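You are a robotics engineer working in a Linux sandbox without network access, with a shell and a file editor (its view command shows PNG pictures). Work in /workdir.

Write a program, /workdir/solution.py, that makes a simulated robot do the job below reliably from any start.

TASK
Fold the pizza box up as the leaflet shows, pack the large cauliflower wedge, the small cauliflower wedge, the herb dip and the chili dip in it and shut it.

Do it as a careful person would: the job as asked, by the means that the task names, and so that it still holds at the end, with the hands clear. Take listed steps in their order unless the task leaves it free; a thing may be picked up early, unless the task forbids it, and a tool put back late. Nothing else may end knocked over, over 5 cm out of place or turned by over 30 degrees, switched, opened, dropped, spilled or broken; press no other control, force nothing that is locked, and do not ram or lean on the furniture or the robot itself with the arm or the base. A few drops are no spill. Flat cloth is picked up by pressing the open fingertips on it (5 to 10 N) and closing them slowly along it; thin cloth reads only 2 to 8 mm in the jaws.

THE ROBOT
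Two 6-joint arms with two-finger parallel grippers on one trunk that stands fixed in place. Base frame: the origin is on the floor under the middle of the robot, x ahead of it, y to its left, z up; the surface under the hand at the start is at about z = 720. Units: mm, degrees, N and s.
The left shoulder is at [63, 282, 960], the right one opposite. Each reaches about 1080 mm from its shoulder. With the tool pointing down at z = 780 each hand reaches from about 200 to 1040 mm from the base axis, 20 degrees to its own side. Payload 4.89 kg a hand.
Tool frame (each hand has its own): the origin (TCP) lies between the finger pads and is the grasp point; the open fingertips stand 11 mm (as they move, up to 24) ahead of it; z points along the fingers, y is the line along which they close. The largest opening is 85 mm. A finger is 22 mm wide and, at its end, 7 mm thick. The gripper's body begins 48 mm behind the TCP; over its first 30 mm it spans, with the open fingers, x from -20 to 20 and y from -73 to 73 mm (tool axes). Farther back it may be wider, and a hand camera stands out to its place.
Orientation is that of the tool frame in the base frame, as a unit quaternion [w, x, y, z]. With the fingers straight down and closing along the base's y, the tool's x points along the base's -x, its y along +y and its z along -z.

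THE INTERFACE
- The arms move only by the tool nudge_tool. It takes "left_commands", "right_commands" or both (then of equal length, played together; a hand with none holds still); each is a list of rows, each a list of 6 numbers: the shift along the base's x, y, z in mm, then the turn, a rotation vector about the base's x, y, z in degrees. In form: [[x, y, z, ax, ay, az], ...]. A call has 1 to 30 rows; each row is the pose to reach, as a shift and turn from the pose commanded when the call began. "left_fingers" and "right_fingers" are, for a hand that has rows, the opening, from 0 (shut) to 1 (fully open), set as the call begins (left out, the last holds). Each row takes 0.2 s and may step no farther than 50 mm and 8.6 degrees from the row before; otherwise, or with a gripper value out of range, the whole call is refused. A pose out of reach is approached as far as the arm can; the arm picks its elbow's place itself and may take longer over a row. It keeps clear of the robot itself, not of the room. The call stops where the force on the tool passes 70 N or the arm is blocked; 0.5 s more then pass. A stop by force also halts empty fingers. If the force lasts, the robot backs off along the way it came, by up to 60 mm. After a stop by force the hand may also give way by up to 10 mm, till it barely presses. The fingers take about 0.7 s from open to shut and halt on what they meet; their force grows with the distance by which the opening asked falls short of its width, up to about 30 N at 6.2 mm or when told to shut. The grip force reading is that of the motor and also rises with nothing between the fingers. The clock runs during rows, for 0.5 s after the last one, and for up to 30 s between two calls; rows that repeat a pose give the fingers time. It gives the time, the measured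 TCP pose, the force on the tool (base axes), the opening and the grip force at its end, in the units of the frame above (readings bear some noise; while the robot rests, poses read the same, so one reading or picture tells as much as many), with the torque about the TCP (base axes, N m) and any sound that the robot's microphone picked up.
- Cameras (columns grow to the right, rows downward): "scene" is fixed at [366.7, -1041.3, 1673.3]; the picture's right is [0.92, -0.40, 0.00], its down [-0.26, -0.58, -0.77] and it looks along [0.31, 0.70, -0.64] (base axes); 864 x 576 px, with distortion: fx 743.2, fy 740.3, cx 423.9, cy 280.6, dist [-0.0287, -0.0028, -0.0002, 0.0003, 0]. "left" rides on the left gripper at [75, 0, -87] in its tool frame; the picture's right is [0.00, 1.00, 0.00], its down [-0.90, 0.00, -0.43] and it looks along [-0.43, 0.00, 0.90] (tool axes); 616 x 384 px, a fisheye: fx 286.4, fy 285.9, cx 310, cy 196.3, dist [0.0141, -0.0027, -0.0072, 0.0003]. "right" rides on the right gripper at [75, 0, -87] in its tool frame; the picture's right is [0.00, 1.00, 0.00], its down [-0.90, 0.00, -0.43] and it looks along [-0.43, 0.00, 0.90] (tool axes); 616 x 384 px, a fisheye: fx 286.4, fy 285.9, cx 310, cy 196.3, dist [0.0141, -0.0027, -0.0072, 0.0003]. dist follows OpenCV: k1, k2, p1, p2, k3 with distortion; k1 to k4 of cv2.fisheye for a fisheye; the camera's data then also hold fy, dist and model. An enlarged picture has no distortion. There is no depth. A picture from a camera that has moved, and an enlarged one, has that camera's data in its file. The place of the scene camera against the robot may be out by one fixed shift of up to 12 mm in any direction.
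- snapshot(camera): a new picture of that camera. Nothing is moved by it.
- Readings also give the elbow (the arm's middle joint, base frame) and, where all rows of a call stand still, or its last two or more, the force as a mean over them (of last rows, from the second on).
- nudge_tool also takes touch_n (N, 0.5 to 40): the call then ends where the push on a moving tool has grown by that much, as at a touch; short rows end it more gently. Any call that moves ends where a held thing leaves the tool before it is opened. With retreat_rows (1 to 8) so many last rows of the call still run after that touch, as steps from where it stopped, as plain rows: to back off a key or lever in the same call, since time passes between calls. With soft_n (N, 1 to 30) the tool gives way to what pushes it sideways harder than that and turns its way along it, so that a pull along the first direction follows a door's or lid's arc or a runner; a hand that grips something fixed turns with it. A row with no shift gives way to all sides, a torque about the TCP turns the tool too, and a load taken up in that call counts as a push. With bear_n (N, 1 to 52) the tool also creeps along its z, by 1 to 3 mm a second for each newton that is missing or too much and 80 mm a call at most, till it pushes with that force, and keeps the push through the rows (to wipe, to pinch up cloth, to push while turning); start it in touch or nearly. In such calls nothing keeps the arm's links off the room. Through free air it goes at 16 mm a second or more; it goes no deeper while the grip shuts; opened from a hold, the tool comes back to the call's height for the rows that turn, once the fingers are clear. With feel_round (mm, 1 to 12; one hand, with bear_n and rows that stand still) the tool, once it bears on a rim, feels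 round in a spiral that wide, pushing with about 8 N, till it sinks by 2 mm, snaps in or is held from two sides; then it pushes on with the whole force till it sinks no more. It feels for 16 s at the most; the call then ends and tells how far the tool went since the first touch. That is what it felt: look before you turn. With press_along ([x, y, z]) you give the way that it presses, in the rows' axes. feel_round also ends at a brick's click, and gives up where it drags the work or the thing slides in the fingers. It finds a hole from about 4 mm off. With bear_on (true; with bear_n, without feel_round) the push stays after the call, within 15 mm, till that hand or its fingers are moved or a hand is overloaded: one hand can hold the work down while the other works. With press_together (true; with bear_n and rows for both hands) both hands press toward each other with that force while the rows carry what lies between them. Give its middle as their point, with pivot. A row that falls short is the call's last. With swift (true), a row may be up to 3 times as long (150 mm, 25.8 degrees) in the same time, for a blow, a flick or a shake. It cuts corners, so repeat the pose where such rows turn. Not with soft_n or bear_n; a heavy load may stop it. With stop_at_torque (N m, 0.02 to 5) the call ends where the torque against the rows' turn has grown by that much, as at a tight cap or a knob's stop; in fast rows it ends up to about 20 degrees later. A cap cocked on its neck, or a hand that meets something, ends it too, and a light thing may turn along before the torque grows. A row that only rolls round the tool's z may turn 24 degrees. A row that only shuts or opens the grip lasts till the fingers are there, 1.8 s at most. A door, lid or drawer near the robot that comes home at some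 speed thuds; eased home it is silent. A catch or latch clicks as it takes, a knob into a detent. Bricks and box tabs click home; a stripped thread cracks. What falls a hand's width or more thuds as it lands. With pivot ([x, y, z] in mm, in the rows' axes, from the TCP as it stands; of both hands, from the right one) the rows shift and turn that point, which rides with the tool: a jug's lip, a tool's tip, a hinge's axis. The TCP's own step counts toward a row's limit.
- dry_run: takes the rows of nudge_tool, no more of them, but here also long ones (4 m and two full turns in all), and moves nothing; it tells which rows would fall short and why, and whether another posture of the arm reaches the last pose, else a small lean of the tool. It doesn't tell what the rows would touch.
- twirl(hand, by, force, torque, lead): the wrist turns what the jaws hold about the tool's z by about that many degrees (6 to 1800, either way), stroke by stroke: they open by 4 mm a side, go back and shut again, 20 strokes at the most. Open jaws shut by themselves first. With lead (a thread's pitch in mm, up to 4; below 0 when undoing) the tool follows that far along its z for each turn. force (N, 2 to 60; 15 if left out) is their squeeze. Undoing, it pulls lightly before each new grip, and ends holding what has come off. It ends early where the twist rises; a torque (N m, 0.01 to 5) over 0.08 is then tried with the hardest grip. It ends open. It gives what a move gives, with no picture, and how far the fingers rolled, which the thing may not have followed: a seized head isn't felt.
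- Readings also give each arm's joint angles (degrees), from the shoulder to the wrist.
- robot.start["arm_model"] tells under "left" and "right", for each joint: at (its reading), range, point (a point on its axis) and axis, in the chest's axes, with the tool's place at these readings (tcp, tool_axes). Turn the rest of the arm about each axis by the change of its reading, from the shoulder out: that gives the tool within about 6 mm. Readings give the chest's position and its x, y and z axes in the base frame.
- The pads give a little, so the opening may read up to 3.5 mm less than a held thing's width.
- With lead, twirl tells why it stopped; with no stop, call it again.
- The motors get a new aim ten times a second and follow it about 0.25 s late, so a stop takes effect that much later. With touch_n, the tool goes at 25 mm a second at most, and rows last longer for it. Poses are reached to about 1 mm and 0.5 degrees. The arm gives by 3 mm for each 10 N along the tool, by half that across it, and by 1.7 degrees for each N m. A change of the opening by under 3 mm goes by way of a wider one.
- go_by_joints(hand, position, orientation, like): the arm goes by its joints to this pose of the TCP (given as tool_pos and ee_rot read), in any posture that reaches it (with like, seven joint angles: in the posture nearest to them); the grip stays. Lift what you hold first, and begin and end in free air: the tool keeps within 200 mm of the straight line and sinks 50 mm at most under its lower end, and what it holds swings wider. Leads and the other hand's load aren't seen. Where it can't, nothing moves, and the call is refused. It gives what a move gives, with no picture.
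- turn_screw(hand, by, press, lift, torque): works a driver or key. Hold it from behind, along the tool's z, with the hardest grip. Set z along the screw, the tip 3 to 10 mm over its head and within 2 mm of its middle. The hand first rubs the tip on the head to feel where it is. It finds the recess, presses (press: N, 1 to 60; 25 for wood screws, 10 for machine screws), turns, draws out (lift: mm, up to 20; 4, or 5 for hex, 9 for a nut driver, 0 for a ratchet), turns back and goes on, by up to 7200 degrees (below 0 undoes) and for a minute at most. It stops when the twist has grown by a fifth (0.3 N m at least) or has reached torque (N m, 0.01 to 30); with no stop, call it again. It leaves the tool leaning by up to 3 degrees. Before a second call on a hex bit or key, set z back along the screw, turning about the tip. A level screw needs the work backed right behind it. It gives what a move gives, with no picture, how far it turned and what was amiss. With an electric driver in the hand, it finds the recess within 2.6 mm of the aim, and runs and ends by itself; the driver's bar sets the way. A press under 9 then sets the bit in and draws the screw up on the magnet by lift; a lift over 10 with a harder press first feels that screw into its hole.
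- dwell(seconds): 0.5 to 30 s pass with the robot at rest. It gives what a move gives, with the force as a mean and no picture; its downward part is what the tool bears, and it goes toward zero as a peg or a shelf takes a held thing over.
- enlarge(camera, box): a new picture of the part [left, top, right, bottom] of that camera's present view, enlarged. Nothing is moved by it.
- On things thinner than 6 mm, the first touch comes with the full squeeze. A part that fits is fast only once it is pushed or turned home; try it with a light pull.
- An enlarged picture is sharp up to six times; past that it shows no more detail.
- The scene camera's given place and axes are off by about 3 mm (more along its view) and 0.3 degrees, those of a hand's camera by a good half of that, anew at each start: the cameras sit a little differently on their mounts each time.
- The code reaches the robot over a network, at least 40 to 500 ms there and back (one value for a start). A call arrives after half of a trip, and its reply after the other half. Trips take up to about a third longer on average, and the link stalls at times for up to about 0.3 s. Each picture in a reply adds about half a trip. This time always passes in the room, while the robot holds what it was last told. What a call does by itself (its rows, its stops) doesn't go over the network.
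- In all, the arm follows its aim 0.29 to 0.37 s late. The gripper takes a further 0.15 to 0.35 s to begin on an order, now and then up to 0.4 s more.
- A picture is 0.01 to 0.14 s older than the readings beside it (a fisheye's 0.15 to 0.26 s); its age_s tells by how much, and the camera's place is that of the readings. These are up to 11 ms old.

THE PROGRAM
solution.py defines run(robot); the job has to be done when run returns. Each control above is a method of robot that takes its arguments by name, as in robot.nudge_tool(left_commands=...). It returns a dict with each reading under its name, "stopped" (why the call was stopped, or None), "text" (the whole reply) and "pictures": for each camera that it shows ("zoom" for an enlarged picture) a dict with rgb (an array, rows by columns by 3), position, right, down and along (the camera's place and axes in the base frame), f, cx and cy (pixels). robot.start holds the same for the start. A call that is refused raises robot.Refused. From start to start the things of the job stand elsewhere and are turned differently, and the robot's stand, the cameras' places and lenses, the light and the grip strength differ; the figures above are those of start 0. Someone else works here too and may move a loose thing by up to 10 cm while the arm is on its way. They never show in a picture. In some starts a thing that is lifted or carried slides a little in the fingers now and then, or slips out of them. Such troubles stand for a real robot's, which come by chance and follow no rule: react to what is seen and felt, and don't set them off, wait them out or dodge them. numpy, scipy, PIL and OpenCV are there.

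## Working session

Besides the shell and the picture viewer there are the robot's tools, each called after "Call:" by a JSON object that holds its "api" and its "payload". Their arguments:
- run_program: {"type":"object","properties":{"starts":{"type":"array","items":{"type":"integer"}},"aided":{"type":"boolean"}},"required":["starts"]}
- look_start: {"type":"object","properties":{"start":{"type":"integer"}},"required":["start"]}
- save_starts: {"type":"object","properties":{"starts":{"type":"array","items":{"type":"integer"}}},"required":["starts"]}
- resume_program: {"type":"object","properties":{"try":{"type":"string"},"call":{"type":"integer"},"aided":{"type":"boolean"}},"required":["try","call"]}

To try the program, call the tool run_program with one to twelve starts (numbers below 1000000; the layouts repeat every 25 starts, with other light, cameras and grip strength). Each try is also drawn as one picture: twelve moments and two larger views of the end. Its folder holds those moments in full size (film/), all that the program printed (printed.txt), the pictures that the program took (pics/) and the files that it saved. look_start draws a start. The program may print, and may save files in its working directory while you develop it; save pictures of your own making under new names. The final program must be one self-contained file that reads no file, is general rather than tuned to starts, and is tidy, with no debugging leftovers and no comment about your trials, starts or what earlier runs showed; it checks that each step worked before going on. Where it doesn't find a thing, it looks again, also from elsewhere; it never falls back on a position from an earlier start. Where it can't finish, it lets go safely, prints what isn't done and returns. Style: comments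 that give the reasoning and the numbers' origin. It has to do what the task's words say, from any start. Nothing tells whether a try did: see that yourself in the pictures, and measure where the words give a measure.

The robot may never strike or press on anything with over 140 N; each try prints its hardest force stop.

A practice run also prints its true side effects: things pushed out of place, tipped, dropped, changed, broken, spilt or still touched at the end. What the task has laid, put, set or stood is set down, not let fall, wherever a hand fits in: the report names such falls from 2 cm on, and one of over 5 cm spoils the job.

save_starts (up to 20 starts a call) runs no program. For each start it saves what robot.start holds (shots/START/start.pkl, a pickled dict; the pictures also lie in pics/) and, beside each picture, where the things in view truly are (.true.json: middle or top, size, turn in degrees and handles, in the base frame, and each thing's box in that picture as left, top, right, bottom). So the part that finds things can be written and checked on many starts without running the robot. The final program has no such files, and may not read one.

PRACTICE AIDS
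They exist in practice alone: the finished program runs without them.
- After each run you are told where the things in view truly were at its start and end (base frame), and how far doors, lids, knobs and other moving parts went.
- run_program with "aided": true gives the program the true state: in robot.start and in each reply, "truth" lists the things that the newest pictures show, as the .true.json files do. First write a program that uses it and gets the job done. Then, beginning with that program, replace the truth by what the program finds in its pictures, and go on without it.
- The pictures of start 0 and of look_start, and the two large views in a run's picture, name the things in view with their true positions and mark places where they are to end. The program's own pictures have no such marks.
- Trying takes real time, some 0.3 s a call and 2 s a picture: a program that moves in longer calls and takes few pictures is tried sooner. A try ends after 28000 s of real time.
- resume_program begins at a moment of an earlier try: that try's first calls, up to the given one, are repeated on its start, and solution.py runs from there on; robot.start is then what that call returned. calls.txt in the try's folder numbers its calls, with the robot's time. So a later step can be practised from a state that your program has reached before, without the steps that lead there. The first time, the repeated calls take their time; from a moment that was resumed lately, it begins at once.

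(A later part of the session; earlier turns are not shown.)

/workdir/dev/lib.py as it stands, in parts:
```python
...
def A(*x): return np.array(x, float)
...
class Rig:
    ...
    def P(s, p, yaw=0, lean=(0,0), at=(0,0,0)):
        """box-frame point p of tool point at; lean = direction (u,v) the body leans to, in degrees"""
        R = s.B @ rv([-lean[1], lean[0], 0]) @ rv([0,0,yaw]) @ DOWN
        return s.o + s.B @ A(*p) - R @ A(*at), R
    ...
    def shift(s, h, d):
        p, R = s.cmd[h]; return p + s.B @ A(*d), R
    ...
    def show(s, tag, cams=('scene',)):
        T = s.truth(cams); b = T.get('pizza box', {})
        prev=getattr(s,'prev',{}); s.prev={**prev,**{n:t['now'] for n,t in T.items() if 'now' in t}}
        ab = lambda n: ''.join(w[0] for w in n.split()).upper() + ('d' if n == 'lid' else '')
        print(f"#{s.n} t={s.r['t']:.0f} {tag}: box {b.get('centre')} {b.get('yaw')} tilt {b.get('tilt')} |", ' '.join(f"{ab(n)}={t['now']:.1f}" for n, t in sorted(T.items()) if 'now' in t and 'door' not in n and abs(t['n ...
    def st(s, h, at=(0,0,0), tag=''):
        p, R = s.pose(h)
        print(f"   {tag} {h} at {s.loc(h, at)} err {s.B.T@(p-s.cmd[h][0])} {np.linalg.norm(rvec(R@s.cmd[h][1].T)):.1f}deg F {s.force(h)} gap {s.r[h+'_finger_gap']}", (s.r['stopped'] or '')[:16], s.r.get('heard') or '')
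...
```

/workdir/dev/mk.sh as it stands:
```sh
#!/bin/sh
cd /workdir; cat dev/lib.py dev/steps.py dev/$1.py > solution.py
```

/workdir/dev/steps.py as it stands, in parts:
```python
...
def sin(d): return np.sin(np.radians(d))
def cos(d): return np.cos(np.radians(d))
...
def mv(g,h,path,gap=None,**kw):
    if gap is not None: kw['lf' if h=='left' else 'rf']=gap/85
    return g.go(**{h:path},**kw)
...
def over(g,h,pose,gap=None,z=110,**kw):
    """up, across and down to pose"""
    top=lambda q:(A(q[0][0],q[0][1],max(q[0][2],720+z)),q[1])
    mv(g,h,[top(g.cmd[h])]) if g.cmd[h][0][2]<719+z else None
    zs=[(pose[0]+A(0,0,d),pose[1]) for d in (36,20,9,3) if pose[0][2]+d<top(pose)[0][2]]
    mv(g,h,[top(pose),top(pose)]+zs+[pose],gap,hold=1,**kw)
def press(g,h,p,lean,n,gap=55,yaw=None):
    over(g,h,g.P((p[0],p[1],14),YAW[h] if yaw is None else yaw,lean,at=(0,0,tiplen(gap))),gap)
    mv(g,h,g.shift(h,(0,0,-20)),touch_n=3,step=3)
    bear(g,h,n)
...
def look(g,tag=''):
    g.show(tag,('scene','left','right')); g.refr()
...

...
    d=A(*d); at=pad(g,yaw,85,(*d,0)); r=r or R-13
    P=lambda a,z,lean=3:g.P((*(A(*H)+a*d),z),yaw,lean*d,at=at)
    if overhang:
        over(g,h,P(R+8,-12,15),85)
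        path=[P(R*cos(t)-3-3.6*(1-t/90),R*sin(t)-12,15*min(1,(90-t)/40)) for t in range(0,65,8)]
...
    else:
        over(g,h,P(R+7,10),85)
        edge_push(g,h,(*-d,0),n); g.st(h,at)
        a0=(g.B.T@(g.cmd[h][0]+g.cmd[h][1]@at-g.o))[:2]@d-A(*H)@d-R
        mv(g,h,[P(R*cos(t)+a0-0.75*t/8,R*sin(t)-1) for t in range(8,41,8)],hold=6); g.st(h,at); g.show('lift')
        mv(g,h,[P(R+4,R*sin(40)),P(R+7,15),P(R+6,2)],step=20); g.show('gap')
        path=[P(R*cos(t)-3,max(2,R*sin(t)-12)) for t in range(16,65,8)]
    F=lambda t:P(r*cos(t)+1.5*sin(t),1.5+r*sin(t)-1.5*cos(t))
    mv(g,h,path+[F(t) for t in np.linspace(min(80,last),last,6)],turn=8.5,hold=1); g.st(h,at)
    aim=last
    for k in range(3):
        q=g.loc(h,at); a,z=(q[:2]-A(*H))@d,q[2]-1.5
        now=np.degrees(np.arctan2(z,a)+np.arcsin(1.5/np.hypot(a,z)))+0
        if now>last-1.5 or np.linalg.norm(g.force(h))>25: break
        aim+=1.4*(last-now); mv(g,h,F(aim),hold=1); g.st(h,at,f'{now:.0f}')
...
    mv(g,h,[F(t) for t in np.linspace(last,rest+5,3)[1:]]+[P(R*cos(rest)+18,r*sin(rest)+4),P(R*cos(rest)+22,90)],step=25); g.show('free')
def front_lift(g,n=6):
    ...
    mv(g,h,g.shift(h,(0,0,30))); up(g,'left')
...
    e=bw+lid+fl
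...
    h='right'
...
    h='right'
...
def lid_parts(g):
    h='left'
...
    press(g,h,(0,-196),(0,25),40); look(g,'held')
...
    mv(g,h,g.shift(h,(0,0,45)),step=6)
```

Call:
{"api": "resume_program", "payload": {"try": "040_start8", "call": 169, "aided": true}}

```text
start 8: the program ran to its end; ended at 490 s after 92 calls; force stops 0; side effects: none; picture: runs/041_start8/film.png
truly, at the start (base frame, mm): pizza box middle [807.0, 50.0, 721.0], turned 164.0 degrees; large cauliflower wedge middle [875.0, 363.0, 734.0], turned 87.0 degrees; pizza box inside top [807.0, 48.0, 723.0], turned 164.0 degrees; small cauliflower wedge middle [787.0, 369.0, 734.0], turned -93.0 degrees; herb dip middle [968.0, 319.0, 734.0], turned 87.0 degrees; chili dip middle [972.0, 400.0, 734.0], turned 87.0 degrees; pizza box right lid wing middle [620.0, -174.0, 721.0], turned to 0.0 degrees (shut 90.0, open 0.0); pizza box right back ear middle [647.0, -42.0, 721.0], turned to 0.0 degrees (shut 90.0, open 0.0); pizza box right front ear middle [720.0, 213.0, 721.0], turned to -0.0 degrees (shut 90.0, open 0.0); door lever middle [539.0, 722.0, 1021.0], turned to -0.0 degrees (shut 0.0, open 40.0); pizza box lid middle [735.0, -203.0, 721.0], turned to 0.0 degrees (shut 90.0, open 0.0); pizza box back wall middle [771.0, -79.0, 721.0], turned to -0.0 degrees (shut 90.0, open 0.0); pizza box right side middle [683.0, 85.0, 721.0], turned to 0.0 degrees (shut 90.0, open 0.0); pizza box lid flap middle [701.0, -323.0, 721.0], turned to 0.0 degrees (shut 90.0, open 0.0); small sheet pan middle [880.0, 364.0, 725.0], turned 87.0 degrees; pizza box inner wall middle [861.0, 238.0, 721.0], turned to -0.0 degrees (shut 90.0, open 0.0)
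truly, at the end (base frame, mm): pizza box middle [710.0, -32.0, 721.0], turned 178.0 degrees; large cauliflower wedge middle [875.0, 363.0, 734.0], turned 87.0 degrees; pizza box inside top [710.0, -34.0, 723.0], turned 178.0 degrees; small cauliflower wedge middle [787.0, 369.0, 734.0], turned -93.0 degrees; herb dip middle [968.0, 319.0, 734.0], turned 87.0 degrees; chili dip middle [972.0, 400.0, 734.0], turned 87.0 degrees; pizza box lid flap middle [697.0, -407.0, 743.0], turned to 61.8 degrees (shut 90.0, open 0.0); pizza box wall top middle [713.0, 72.0, 776.0], turned to 93.5 degrees (shut 90.0, open 0.0); pizza box lid middle [701.0, -295.0, 722.0], turned to 0.2 degrees (shut 90.0, open 0.0); pizza box front wall middle [713.0, 75.0, 749.0], turned to 89.5 degrees (shut 90.0, open 0.0); pizza box inner wall middle [713.0, 68.0, 749.0], turned to 85.8 degrees (shut 90.0, open 0.0); pizza box left lid wing middle [797.0, -302.0, 744.0], turned to 92.5 degrees (shut 90.0, open 0.0); pizza box right lid wing middle [605.0, -295.0, 744.0], turned to 92.5 degrees (shut 90.0, open 0.0); pizza box left front ear middle [786.0, 69.0, 749.0], turned to 89.6 degrees (shut 90.0, open 0.0); pizza box back wall middle [705.0, -166.0, 722.0], turned to 0.1 degrees (shut 90.0, open 0.0); pizza box right side middle [609.0, -29.0, 749.0], turned to 91.2 degrees (shut 90.0, open 0.0)
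truly, parts that move: pizza box right lid wing turns from 90 (shut) to 0 (open) degrees: 0 at the start, 0 to 155.8 on the way, 92.5 at the end; pizza box right back ear turns from 90 (shut) to 0 (open) degrees: 0 at the start, -26.8 to 149.9 on the way, 87.7 at the end; pizza box right front ear turns from 90 (shut) to 0 (open) degrees: -0 at the start, -26.8 to 146 on the way, 89.6 at the end; door lever turns from 0 (shut) to 40 (open) degrees: -0 at the start, -0 to -0 on the way, -0 at the end; pizza box lid turns from 90 (shut) to 0 (open) degrees: 0 at the start, -0.4 to 16.2 on the way, 0.2 at the end; pizza box back wall turns from 90 (shut) to 0 (open) degrees: -0 at the start, -0.9 to 3 on the way, 0.1 at the end; pizza box right side turns from 90 (shut) to 0 (open) degrees: 0 at the start, 0 to 145.9 on the way, 91.2 at the end; pizza box lid flap turns from 90 (shut) to 0 (open) degrees: 0 at the start, 0 to 106.6 on the way, 61.8 at the end
0 tilt 0 | LF=54.4
    right at [   0.3 -401.4    6.5] err [0.2 0.4 0.7] 0.4deg F [ 0.7  1.2 -0.2] gap 85.2  
#14 t=342 gap: box [707.0, -32.0, 721.0] 178.0 tilt 0 | LF=26.2
    right at [  1.6   8.1 237.4] err [ 1.4 -0.5  0.7] 0.6deg F [ 0.1 -1.1 -1.2] gap 85.2  
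#17 t=350 up: box [708.0, -32.0, 721.0] 178.0 tilt 0 | BW=3.0 Ld=16.2
#19 t=355 back: box [708.0, -32.0, 721.0] 178.0 tilt 0 | LF=26.8
    right at [  -0.6 -342.6   11.2] err [-0.6  1.6  1.1] 0.3deg F [0.2 0.2 0.7] gap 85.2  
#21 t=358 down: box [708.0, -32.0, 721.0] 178.0 tilt 0 | BW=0.0 Ld=2.5
    right at [   0.4 -343.6    2.9] err [0. 0. 0.] 0.0deg F [ 0.6 -1.   1.5] gap 85.2 stopped in row 4 
#23 t=361 flat: box [708.0, -32.0, 721.0] 178.0 tilt 0 | Ld=-0.0
#26 t=365 free: box [708.0, -32.0, 722.0] 178.0 tilt 0 | 
#33 t=374 held: box [708.0, -32.0, 722.0] 179.0 tilt 0 | 
    right at [ -66.3 -274.6   17.8] err [0.4 0.5 1.8] 0.5deg F [-1.5 -2.   4. ] gap 85.2  
   155 right at [ -65.6 -274.4   16.1] err [0.1 0.7 2.6] 0.4deg F [-1.6 -0.8  4.2] gap 85.2  
#39 t=388 held: box [708.0, -32.0, 722.0] 179.0 tilt 0 | RLW=155.8
#41 t=398 free: box [708.0, -32.0, 722.0] 179.0 tilt 0 | RLW=92.6
    right at [ 141.7 -275.2    0.5] err [ 5.1 -1.1  1. ] 0.7deg F [14.7 -2.1 -0.4] gap 85.2  
    right at [ 126.9 -276.4   32.3] err [ 5.  -1.1  2.4] 1.0deg F [12.  -1.9  5.4] gap 85.2  
#52 t=417 lift: box [710.0, -33.0, 722.0] 178.0 tilt 0 | LLW=44.7
#54 t=419 gap: box [710.0, -33.0, 722.0] 178.0 tilt 0 | LLW=20.3
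    right at [  68.2 -274.7   18.6] err [1.5 0.4 2.6] 0.5deg F [0.7 1.9 5.1] gap 85.4  
   152 right at [  66.5 -274.8   14.4] err [1.5 0.3 3. ] 0.4deg F [1.6 2.2 4.6] gap 85.9  
#57 t=425 held: box [710.0, -33.0, 722.0] 178.0 tilt 0 | LLW=156.2
#59 t=434 free: box [710.0, -33.0, 722.0] 178.0 tilt 0 | LLW=92.5
    right at [   0.9 -404.1    3.1] err [ 0.8 -5.2  3.7] 0.6deg F [ -2.6 -14.8   7.4] gap 85.2  
    right at [  -0.5 -384.6   28.3] err [-0.4 -0.5 -0.1] 0.6deg F [ 0.7 -1.9 -0.9] gap 85.5  
#73 t=459 lift: box [710.0, -33.0, 722.0] 178.0 tilt 0 | LF=65.5
#75 t=462 gap: box [710.0, -33.0, 722.0] 178.0 tilt 0 | LF=33.2
    right at [  -0.7 -357.9   33.6] err [-0.5 -1.3 -0.3] 0.4deg F [-0.6 -3.6 -1. ] gap 85.5  
   104 right at [  -0.7 -356.2   33.2] err [-0.5 -1.1 -0.3] 0.4deg F [ 1.2 -3.5 -0.3] gap 85.5  
#78 t=467 held: box [710.0, -33.0, 722.0] 178.0 tilt 0 | LF=106.6
#80 t=477 free: box [710.0, -33.0, 722.0] 178.0 tilt 0 | LF=62.0
#89 t=489 end: box [710.0, -32.0, 721.0] 178.0 tilt 0 | 
done
```

```bash
cd /workdir; head -18 runs/041_start8/printed.txt | cut -c1-140 | sed 's/box \[/[/; s/\.0\b//g'
```

```text
#3 t=319 : [707, -32, 721] 178 tilt 0 | FW=89.5 IW=85.6 LBE=85.2 LFE=89.6 LS=89.9 RBE=87.5 RFE=89.6 RS=91.4 WT=93.7
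    right at [   1.  -411.1   -0.2] err [ 0.5 -2.6  0.8] 0.1deg F [-0.8 -8.1  0.5] gap 85.7  
    right at [   0.6 -390.8   37.9] err [ 0.5 -2.   3.8] 0.7deg F [ 0.9 -9.7  9.1] gap 85.7  
#12 t=339 lift: [707, -32, 721] 178 tilt 0 | LF=54.4
    right at [   0.3 -401.4    6.5] err [0.2 0.4 0.7] 0.4deg F [ 0.7  1.2 -0.2] gap 85.2  
#14 t=342 gap: [707, -32, 721] 178 tilt 0 | LF=26.2
    right at [  1.6   8.1 237.4] err [ 1.4 -0.5  0.7] 0.6deg F [ 0.1 -1.1 -1.2] gap 85.2  
#17 t=350 up: [708, -32, 721] 178 tilt 0 | BW=3 Ld=16.2
#19 t=355 back: [708, -32, 721] 178 tilt 0 | LF=26.8
    right at [  -0.6 -342.6   11.2] err [-0.6  1.6  1.1] 0.3deg F [0.2 0.2 0.7] gap 85.2  
#21 t=358 down: [708, -32, 721] 178 tilt 0 | BW=0 Ld=2.5
    right at [   0.4 -343.6    2.9] err [0. 0. 0.] 0.0deg F [ 0.6 -1.   1.5] gap 85.2 stopped in row 4 
#23 t=361 flat: [708, -32, 721] 178 tilt 0 | Ld=-0
#26 t=365 free: [708, -32, 722] 178 tilt 0 | 
#33 t=374 held: [708, -32, 722] 179 tilt 0 | 
    right at [ -66.3 -274.6   17.8] err [0.4 0.5 1.8] 0.5deg F [-1.5 -2.   4. ] gap 85.2  
   155 right at [ -65.6 -274.4   16.1] err [0.1 0.7 2.6] 0.4deg F [-1.6 -0.8  4.2] gap 85.2  
#39 t=388 held: [708, -32, 722] 179 tilt 0 | RLW=155.8
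```

```bash
cd /workdir
python3 - <<'EOF'
s=open('dev/steps.py').read()
s=s.replace("def flap(g,h,H,d,R,yaw,last,n=12,overhang=False,r=None):","def flap(g,h,H,d,R,yaw,last,n=12,overhang=False,r=None,raised=False,hold=6):")
s=s.replace("""    else:
        over(g,h,P(R+7,10),85)
""","""    elif raised:
        over(g,h,P(R+7,8),85)
        path=[P(R*cos(t)-3,max(6,R*sin(t)-12)) for t in range(24,65,8)]
    else:
        over(g,h,P(R+7,10),85)
""")
s=s.replace("path+[F(t) for t in np.linspace(80,last,6)]","path+[F(t) for t in np.linspace(min(80,last),last,6)]")
s=s.replace("g.robot.dwell(seconds=6); g.show('held')\n    mv(g,h,[F(t) for t in np.linspace(last,95,3)[1:]]+[P(10,r+3),P(22,r+6),P(24,90)],step=25)",
 "g.robot.dwell(seconds=hold); g.show('held')\n    rest=0.6*last\n    mv(g,h,[F(t) for t in np.linspace(last,rest+5,3)[1:]]+[P(R*cos(rest)+18,r*sin(rest)+4),P(R*cos(rest)+22,90)],step=25)")
i=s.index('def lid_up(')
s=s[:i]+'''def chain(g,bw,lid,fl,d):
    e=bw+lid+fl
    p=A(106.5,1.5)+55*A(cos(bw),sin(bw))+203*A(cos(bw+lid),sin(bw+lid))+d*A(cos(e),sin(e))
    return g.P((0,-p[0],p[1]),0,(0,e-90),at=(0,0,23.5))
def pinch_flap(g,fl,d):
    h='right'
    over(g,h,chain(g,0,0,fl,62),30); mv(g,h,chain(g,0,0,fl,d),step=12,hold=1)
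    mv(g,h,g.cmd[h],0,hold=4); g.st(h); g.show('pinch')
def lid_up(g):
    h='right'
    flap(g,h,(0,-364.5),(0,-1),46.5,0,72,n=8,hold=2)
    pinch_flap(g,45,27)
    way=[chain(g,b,l,f,27) for b,l,f in ((0,0,45),(3,6,42),(10,13,38),(20,17,34),(35,20,30),(50,20,28),(65,20,26),(76,20,25),(86,20,25))]
    mv(g,h,way[1:5]); g.st(h); g.show('mid')
    mv(g,h,way[5:],hold=3); g.st(h); g.show('up')
    mv(g,h,way[-2::-1],hold=2,step=35); g.st(h); g.show('flat')
def lid_parts(g):
    h='left'
    mv(g,h,g.shift(h,(0,0,30)),step=6); g.show('free')
    press(g,h,(0,-196),(0,25),40); look(g,'held')
    mv(g,'right',g.cmd['right'],30,hold=4); mv(g,'right',g.shift('right',(0,-35,35)),step=15); g.show('let go')
    for s in (-1,1): flap(g,'right',(s*97.5,-275),(s,0),47,90,158,overhang=s<0)
    flap(g,'right',(0,-364.5),(0,-1),46.5,0,106,raised=True)
    mv(g,h,g.shift(h,(0,0,45)),step=6)
'''
open('dev/steps.py','w').write(s)
EOF
sh dev/mk.sh e2
```

```text
(no output)
```

Call:
{"api": "resume_program", "payload": {"try": "040_start8", "call": 169, "aided": true}}

```text
start 8: the program ran to its end; ended at 482 s after 85 calls; force stops 0; side effects: none; picture: runs/042_start8/film.png
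truly, at the start (base frame, mm): pizza box middle [807.0, 50.0, 721.0], turned 164.0 degrees; large cauliflower wedge middle [875.0, 363.0, 734.0], turned 87.0 degrees; pizza box inside top [807.0, 48.0, 723.0], turned 164.0 degrees; small cauliflower wedge middle [787.0, 369.0, 734.0], turned -93.0 degrees; herb dip middle [968.0, 319.0, 734.0], turned 87.0 degrees; chili dip middle [972.0, 400.0, 734.0], turned 87.0 degrees; pizza box right lid wing middle [620.0, -174.0, 721.0], turned to 0.0 degrees (shut 90.0, open 0.0); pizza box right back ear middle [647.0, -42.0, 721.0], turned to 0.0 degrees (shut 90.0, open 0.0); pizza box right front ear middle [720.0, 213.0, 721.0], turned to -0.0 degrees (shut 90.0, open 0.0); door lever middle [539.0, 722.0, 1021.0], turned to -0.0 degrees (shut 0.0, open 40.0); pizza box lid middle [735.0, -203.0, 721.0], turned to 0.0 degrees (shut 90.0, open 0.0); pizza box back wall middle [771.0, -79.0, 721.0], turned to -0.0 degrees (shut 90.0, open 0.0); pizza box right side middle [683.0, 85.0, 721.0], turned to 0.0 degrees (shut 90.0, open 0.0); pizza box lid flap middle [701.0, -323.0, 721.0], turned to 0.0 degrees (shut 90.0, open 0.0); small sheet pan middle [880.0, 364.0, 725.0], turned 87.0 degrees; pizza box inner wall middle [861.0, 238.0, 721.0], turned to -0.0 degrees (shut 90.0, open 0.0)
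truly, at the end (base frame, mm): pizza box middle [710.0, -32.0, 721.0], turned 178.0 degrees; large cauliflower wedge middle [875.0, 363.0, 734.0], turned 87.0 degrees; pizza box inside top [710.0, -34.0, 723.0], turned 178.0 degrees; small cauliflower wedge middle [787.0, 369.0, 734.0], turned -93.0 degrees; herb dip middle [968.0, 319.0, 734.0], turned 87.0 degrees; chili dip middle [972.0, 400.0, 734.0], turned 87.0 degrees; pizza box lid flap middle [695.0, -407.0, 742.0], turned to 61.9 degrees (shut 90.0, open 0.0); pizza box wall top middle [713.0, 71.0, 776.0], turned to 93.5 degrees (shut 90.0, open 0.0); pizza box front wall middle [714.0, 75.0, 749.0], turned to 89.5 degrees (shut 90.0, open 0.0); pizza box inner wall middle [713.0, 68.0, 749.0], turned to 85.7 degrees (shut 90.0, open 0.0); pizza box lid middle [700.0, -295.0, 721.0], turned to -0.0 degrees (shut 90.0, open 0.0); pizza box left front ear middle [786.0, 69.0, 749.0], turned to 89.6 degrees (shut 90.0, open 0.0); pizza box right lid wing middle [603.0, -295.0, 743.0], turned to 91.8 degrees (shut 90.0, open 0.0); pizza box left lid wing middle [795.0, -302.0, 743.0], turned to 94.3 degrees (shut 90.0, open 0.0); pizza box right side middle [609.0, -28.0, 749.0], turned to 91.2 degrees (shut 90.0, open 0.0); pizza box left side middle [811.0, -36.0, 749.0], turned to 89.7 degrees (shut 90.0, open 0.0)
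truly, parts that move: pizza box right lid wing turns from 90 (shut) to 0 (open) degrees: 0 at the start, 0 to 154.8 on the way, 91.8 at the end; pizza box right back ear turns from 90 (shut) to 0 (open) degrees: 0 at the start, 0 to 90 on the way, 87.7 at the end; pizza box right front ear turns from 90 (shut) to 0 (open) degrees: -0 at the start, -0 to -0 on the way, -0 at the end; door lever turns from 0 (shut) to 40 (open) degrees: -0 at the start, -0 to -0 on the way, -0 at the end; pizza box lid turns from 90 (shut) to 0 (open) degrees: 0 at the start, -0.7 to 14.2 on the way, -0 at the end; pizza box back wall turns from 90 (shut) to 0 (open) degrees: -0 at the start, -0.2 to 90.4 on the way, 0 at the end; pizza box right side turns from 90 (shut) to 0 (open) degrees: 0 at the start, 0 to 91.4 on the way, 91.2 at the end; pizza box lid flap turns from 90 (shut) to 0 (open) degrees: 0 at the start, 0 to 106.6 on the way, 61.9 at the end
 0 | LF=20.2
    right at [   0.8 -376.7   33.4] err [ 0.6 -0.5  0.6] 0.4deg F [ 1.2 -3.4  1. ] gap 85.2  
#16 t=345 held: box [708.0, -32.0, 721.0] 178.0 tilt 0 | LF=74.9
#18 t=350 free: box [708.0, -32.0, 721.0] 178.0 tilt 0 | LF=41.2
    right at [   0.7 -399.4   37.9] err [0.7 0.8 0.7] 0.5deg F [ 2.  -0.5  0.3] gap 2.7  
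#23 t=360 pinch: box [708.0, -32.0, 721.0] 178.0 tilt 0 | LF=43.9
    right at [  -1.1 -272.8  250.4] err [-1.1 -0.4  0.8] 0.4deg F [ 1.9  0.2 -1.4] gap 2.7  
#25 t=362 mid: box [708.0, -32.0, 721.0] 178.0 tilt 0 | BW=40.9 LBE=86.2 Ld=13.1 LF=30.6
    right at [ -0.1 -22.5 290.1] err [-0.1 -1.3  0.5] 0.6deg F [ 4.6 -0.5  3.4] gap 3.2  
#27 t=366 up: box [708.0, -32.0, 721.0] 178.0 tilt 0 | BW=90.4 LBE=90.0 Ld=14.2 LF=26.7 RBE=90.0
    right at [   0.8 -400.2   37.6] err [ 0.8 -0.   0.4] 0.8deg F [-0.1 -1.6  0.7] gap 3.2  
#29 t=372 flat: box [708.0, -32.0, 721.0] 178.0 tilt 0 | BW=0.7 LBE=85.5 Ld=-0.7 LF=44.8 RBE=87.8
#32 t=376 free: box [707.0, -31.0, 721.0] 178.0 tilt 0 | 
#39 t=385 held: box [707.0, -32.0, 722.0] 178.0 tilt 0 | BW=-0.2 Ld=0.2
#42 t=391 let go: box [707.0, -32.0, 722.0] 178.0 tilt 0 | LF=41.3
    right at [ -65.2 -274.6   18.2] err [1.4 0.5 2.1] 0.7deg F [-0.9  0.6  5.2] gap 85.2  
   155 right at [ -64.4 -274.7   15.4] err [1.3 0.5 1.8] 0.6deg F [-0.5 -1.   4.2] gap 85.2  
#47 t=403 held: box [707.0, -32.0, 722.0] 179.0 tilt 0 | RLW=154.8
#49 t=412 free: box [707.0, -32.0, 722.0] 179.0 tilt 0 | RLW=91.9
    right at [ 145.8 -274.6    0.4] err [ 4.9 -1.1  0.9] 0.7deg F [14.  -1.6 -0.4] gap 85.4  
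    right at [ 131.3 -276.7   32.3] err [ 5.2 -1.6  2.6] 0.7deg F [10.1 -0.8  3.2] gap 85.4  
#58 t=428 lift: box [709.0, -32.0, 722.0] 178.0 tilt 0 | LLW=43.8
#60 t=431 gap: box [709.0, -32.0, 722.0] 178.0 tilt 0 | LLW=19.6
    right at [  67.2 -275.7   18.4] err [ 0.6 -0.6  2.4] 0.5deg F [ 0.9 -0.7  4.7] gap 85.4  
   153 right at [  66.3 -275.8   14.6] err [ 1.1 -0.8  2.1] 0.6deg F [1.4 0.  4.7] gap 85.5  
#63 t=436 held: box [709.0, -32.0, 722.0] 178.0 tilt 0 | LLW=158.8
#65 t=446 free: box [709.0, -32.0, 722.0] 178.0 tilt 0 | LLW=94.3
    right at [  -0.4 -358.7   33.8] err [-0.3 -2.  -0.4] 0.2deg F [-1.6 -3.9 -1.2] gap 85.4  
   103 right at [  -0.2 -356.4   33.3] err [-0.2 -2.1 -0.2] 0.2deg F [-0.9 -3.4 -1.1] gap 85.4  
#70 t=459 held: box [710.0, -32.0, 722.0] 178.0 tilt 0 | LF=106.6
#72 t=468 free: box [710.0, -32.0, 722.0] 178.0 tilt 0 | LF=61.9
#81 t=480 end: box [710.0, -32.0, 721.0] 178.0 tilt 0 | LFE=89.6
done
```

```bash
cd /workdir; head -22 runs/042_start8/printed.txt | cut -c1-140 | sed 's/box \[/[/; s/\.0\b//g'
```

```text
#3 t=319 : [707, -32, 721] 178 tilt 0 | FW=89.5 IW=85.6 LBE=85.2 LS=89.9 RBE=87.5 RS=91.4 WT=93.7
    right at [   1.  -411.1   -0.2] err [ 0.5 -2.6  0.8] 0.1deg F [-0.8 -8.1  0.5] gap 85.7  
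    right at [   0.6 -396.8   32.6] err [ 0.5 -2.8  3.3] 0.6deg F [  1.5 -10.8   6.8] gap 85.7  
#12 t=338 lift: [707, -32, 721] 178 tilt 0 | LF=44.7
#14 t=341 gap: [707, -32, 721] 178 tilt 0 | LF=20.2
    right at [   0.8 -376.7   33.4] err [ 0.6 -0.5  0.6] 0.4deg F [ 1.2 -3.4  1. ] gap 85.2  
#16 t=345 held: [708, -32, 721] 178 tilt 0 | LF=74.9
#18 t=350 free: [708, -32, 721] 178 tilt 0 | LF=41.2
    right at [   0.7 -399.4   37.9] err [0.7 0.8 0.7] 0.5deg F [ 2.  -0.5  0.3] gap 2.7  
#23 t=360 pinch: [708, -32, 721] 178 tilt 0 | LF=43.9
    right at [  -1.1 -272.8  250.4] err [-1.1 -0.4  0.8] 0.4deg F [ 1.9  0.2 -1.4] gap 2.7  
#25 t=362 mid: [708, -32, 721] 178 tilt 0 | BW=40.9 LBE=86.2 Ld=13.1 LF=30.6
    right at [ -0.1 -22.5 290.1] err [-0.1 -1.3  0.5] 0.6deg F [ 4.6 -0.5  3.4] gap 3.2  
#27 t=366 up: [708, -32, 721] 178 tilt 0 | BW=90.4 LBE=90 Ld=14.2 LF=26.7 RBE=90
    right at [   0.8 -400.2   37.6] err [ 0.8 -0.   0.4] 0.8deg F [-0.1 -1.6  0.7] gap 3.2  
#29 t=372 flat: [708, -32, 721] 178 tilt 0 | BW=0.7 LBE=85.5 Ld=-0.7 LF=44.8 RBE=87.8
#32 t=376 free: [707, -31, 721] 178 tilt 0 | 
#39 t=385 held: [707, -32, 722] 178 tilt 0 | BW=-0.2 Ld=0.2
#42 t=391 let go: [707, -32, 722] 178 tilt 0 | LF=41.3
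    right at [ -65.2 -274.6   18.2] err [1.4 0.5 2.1] 0.7deg F [-0.9  0.6  5.2] gap 85.2  
   155 right at [ -64.4 -274.7   15.4] err [1.3 0.5 1.8] 0.6deg F [-0.5 -1.   4.2] gap 85.2  
#47 t=403 held: [707, -32, 722] 179 tilt 0 | RLW=154.8
```

```bash
cd /workdir && ls dev runs | head -100
```

```text
dev:
cam.py
e1.py
e2.py
lay.py
lib.py
mk.sh
mos.py
steps.py
tab.py

runs:
002_start4
003_start2
004_start2
005_start2
006_start2
007_start2
008_start2
009_start2
010_start2
011_start2
012_start2
013_start2
014_start2
015_start4
016_start4
017_start4
018_start4
019_start4
020_start4
021_start4
022_start4
023_start4
024_start4
025_start4
026_start4
027_start4
028_start4
029_start4
030_start4
031_start4
032_start4
033_start4
034_start4
035_start4
036_start4
037_start4
038_start4
039_start8
040_start8
041_start8
042_start8
```

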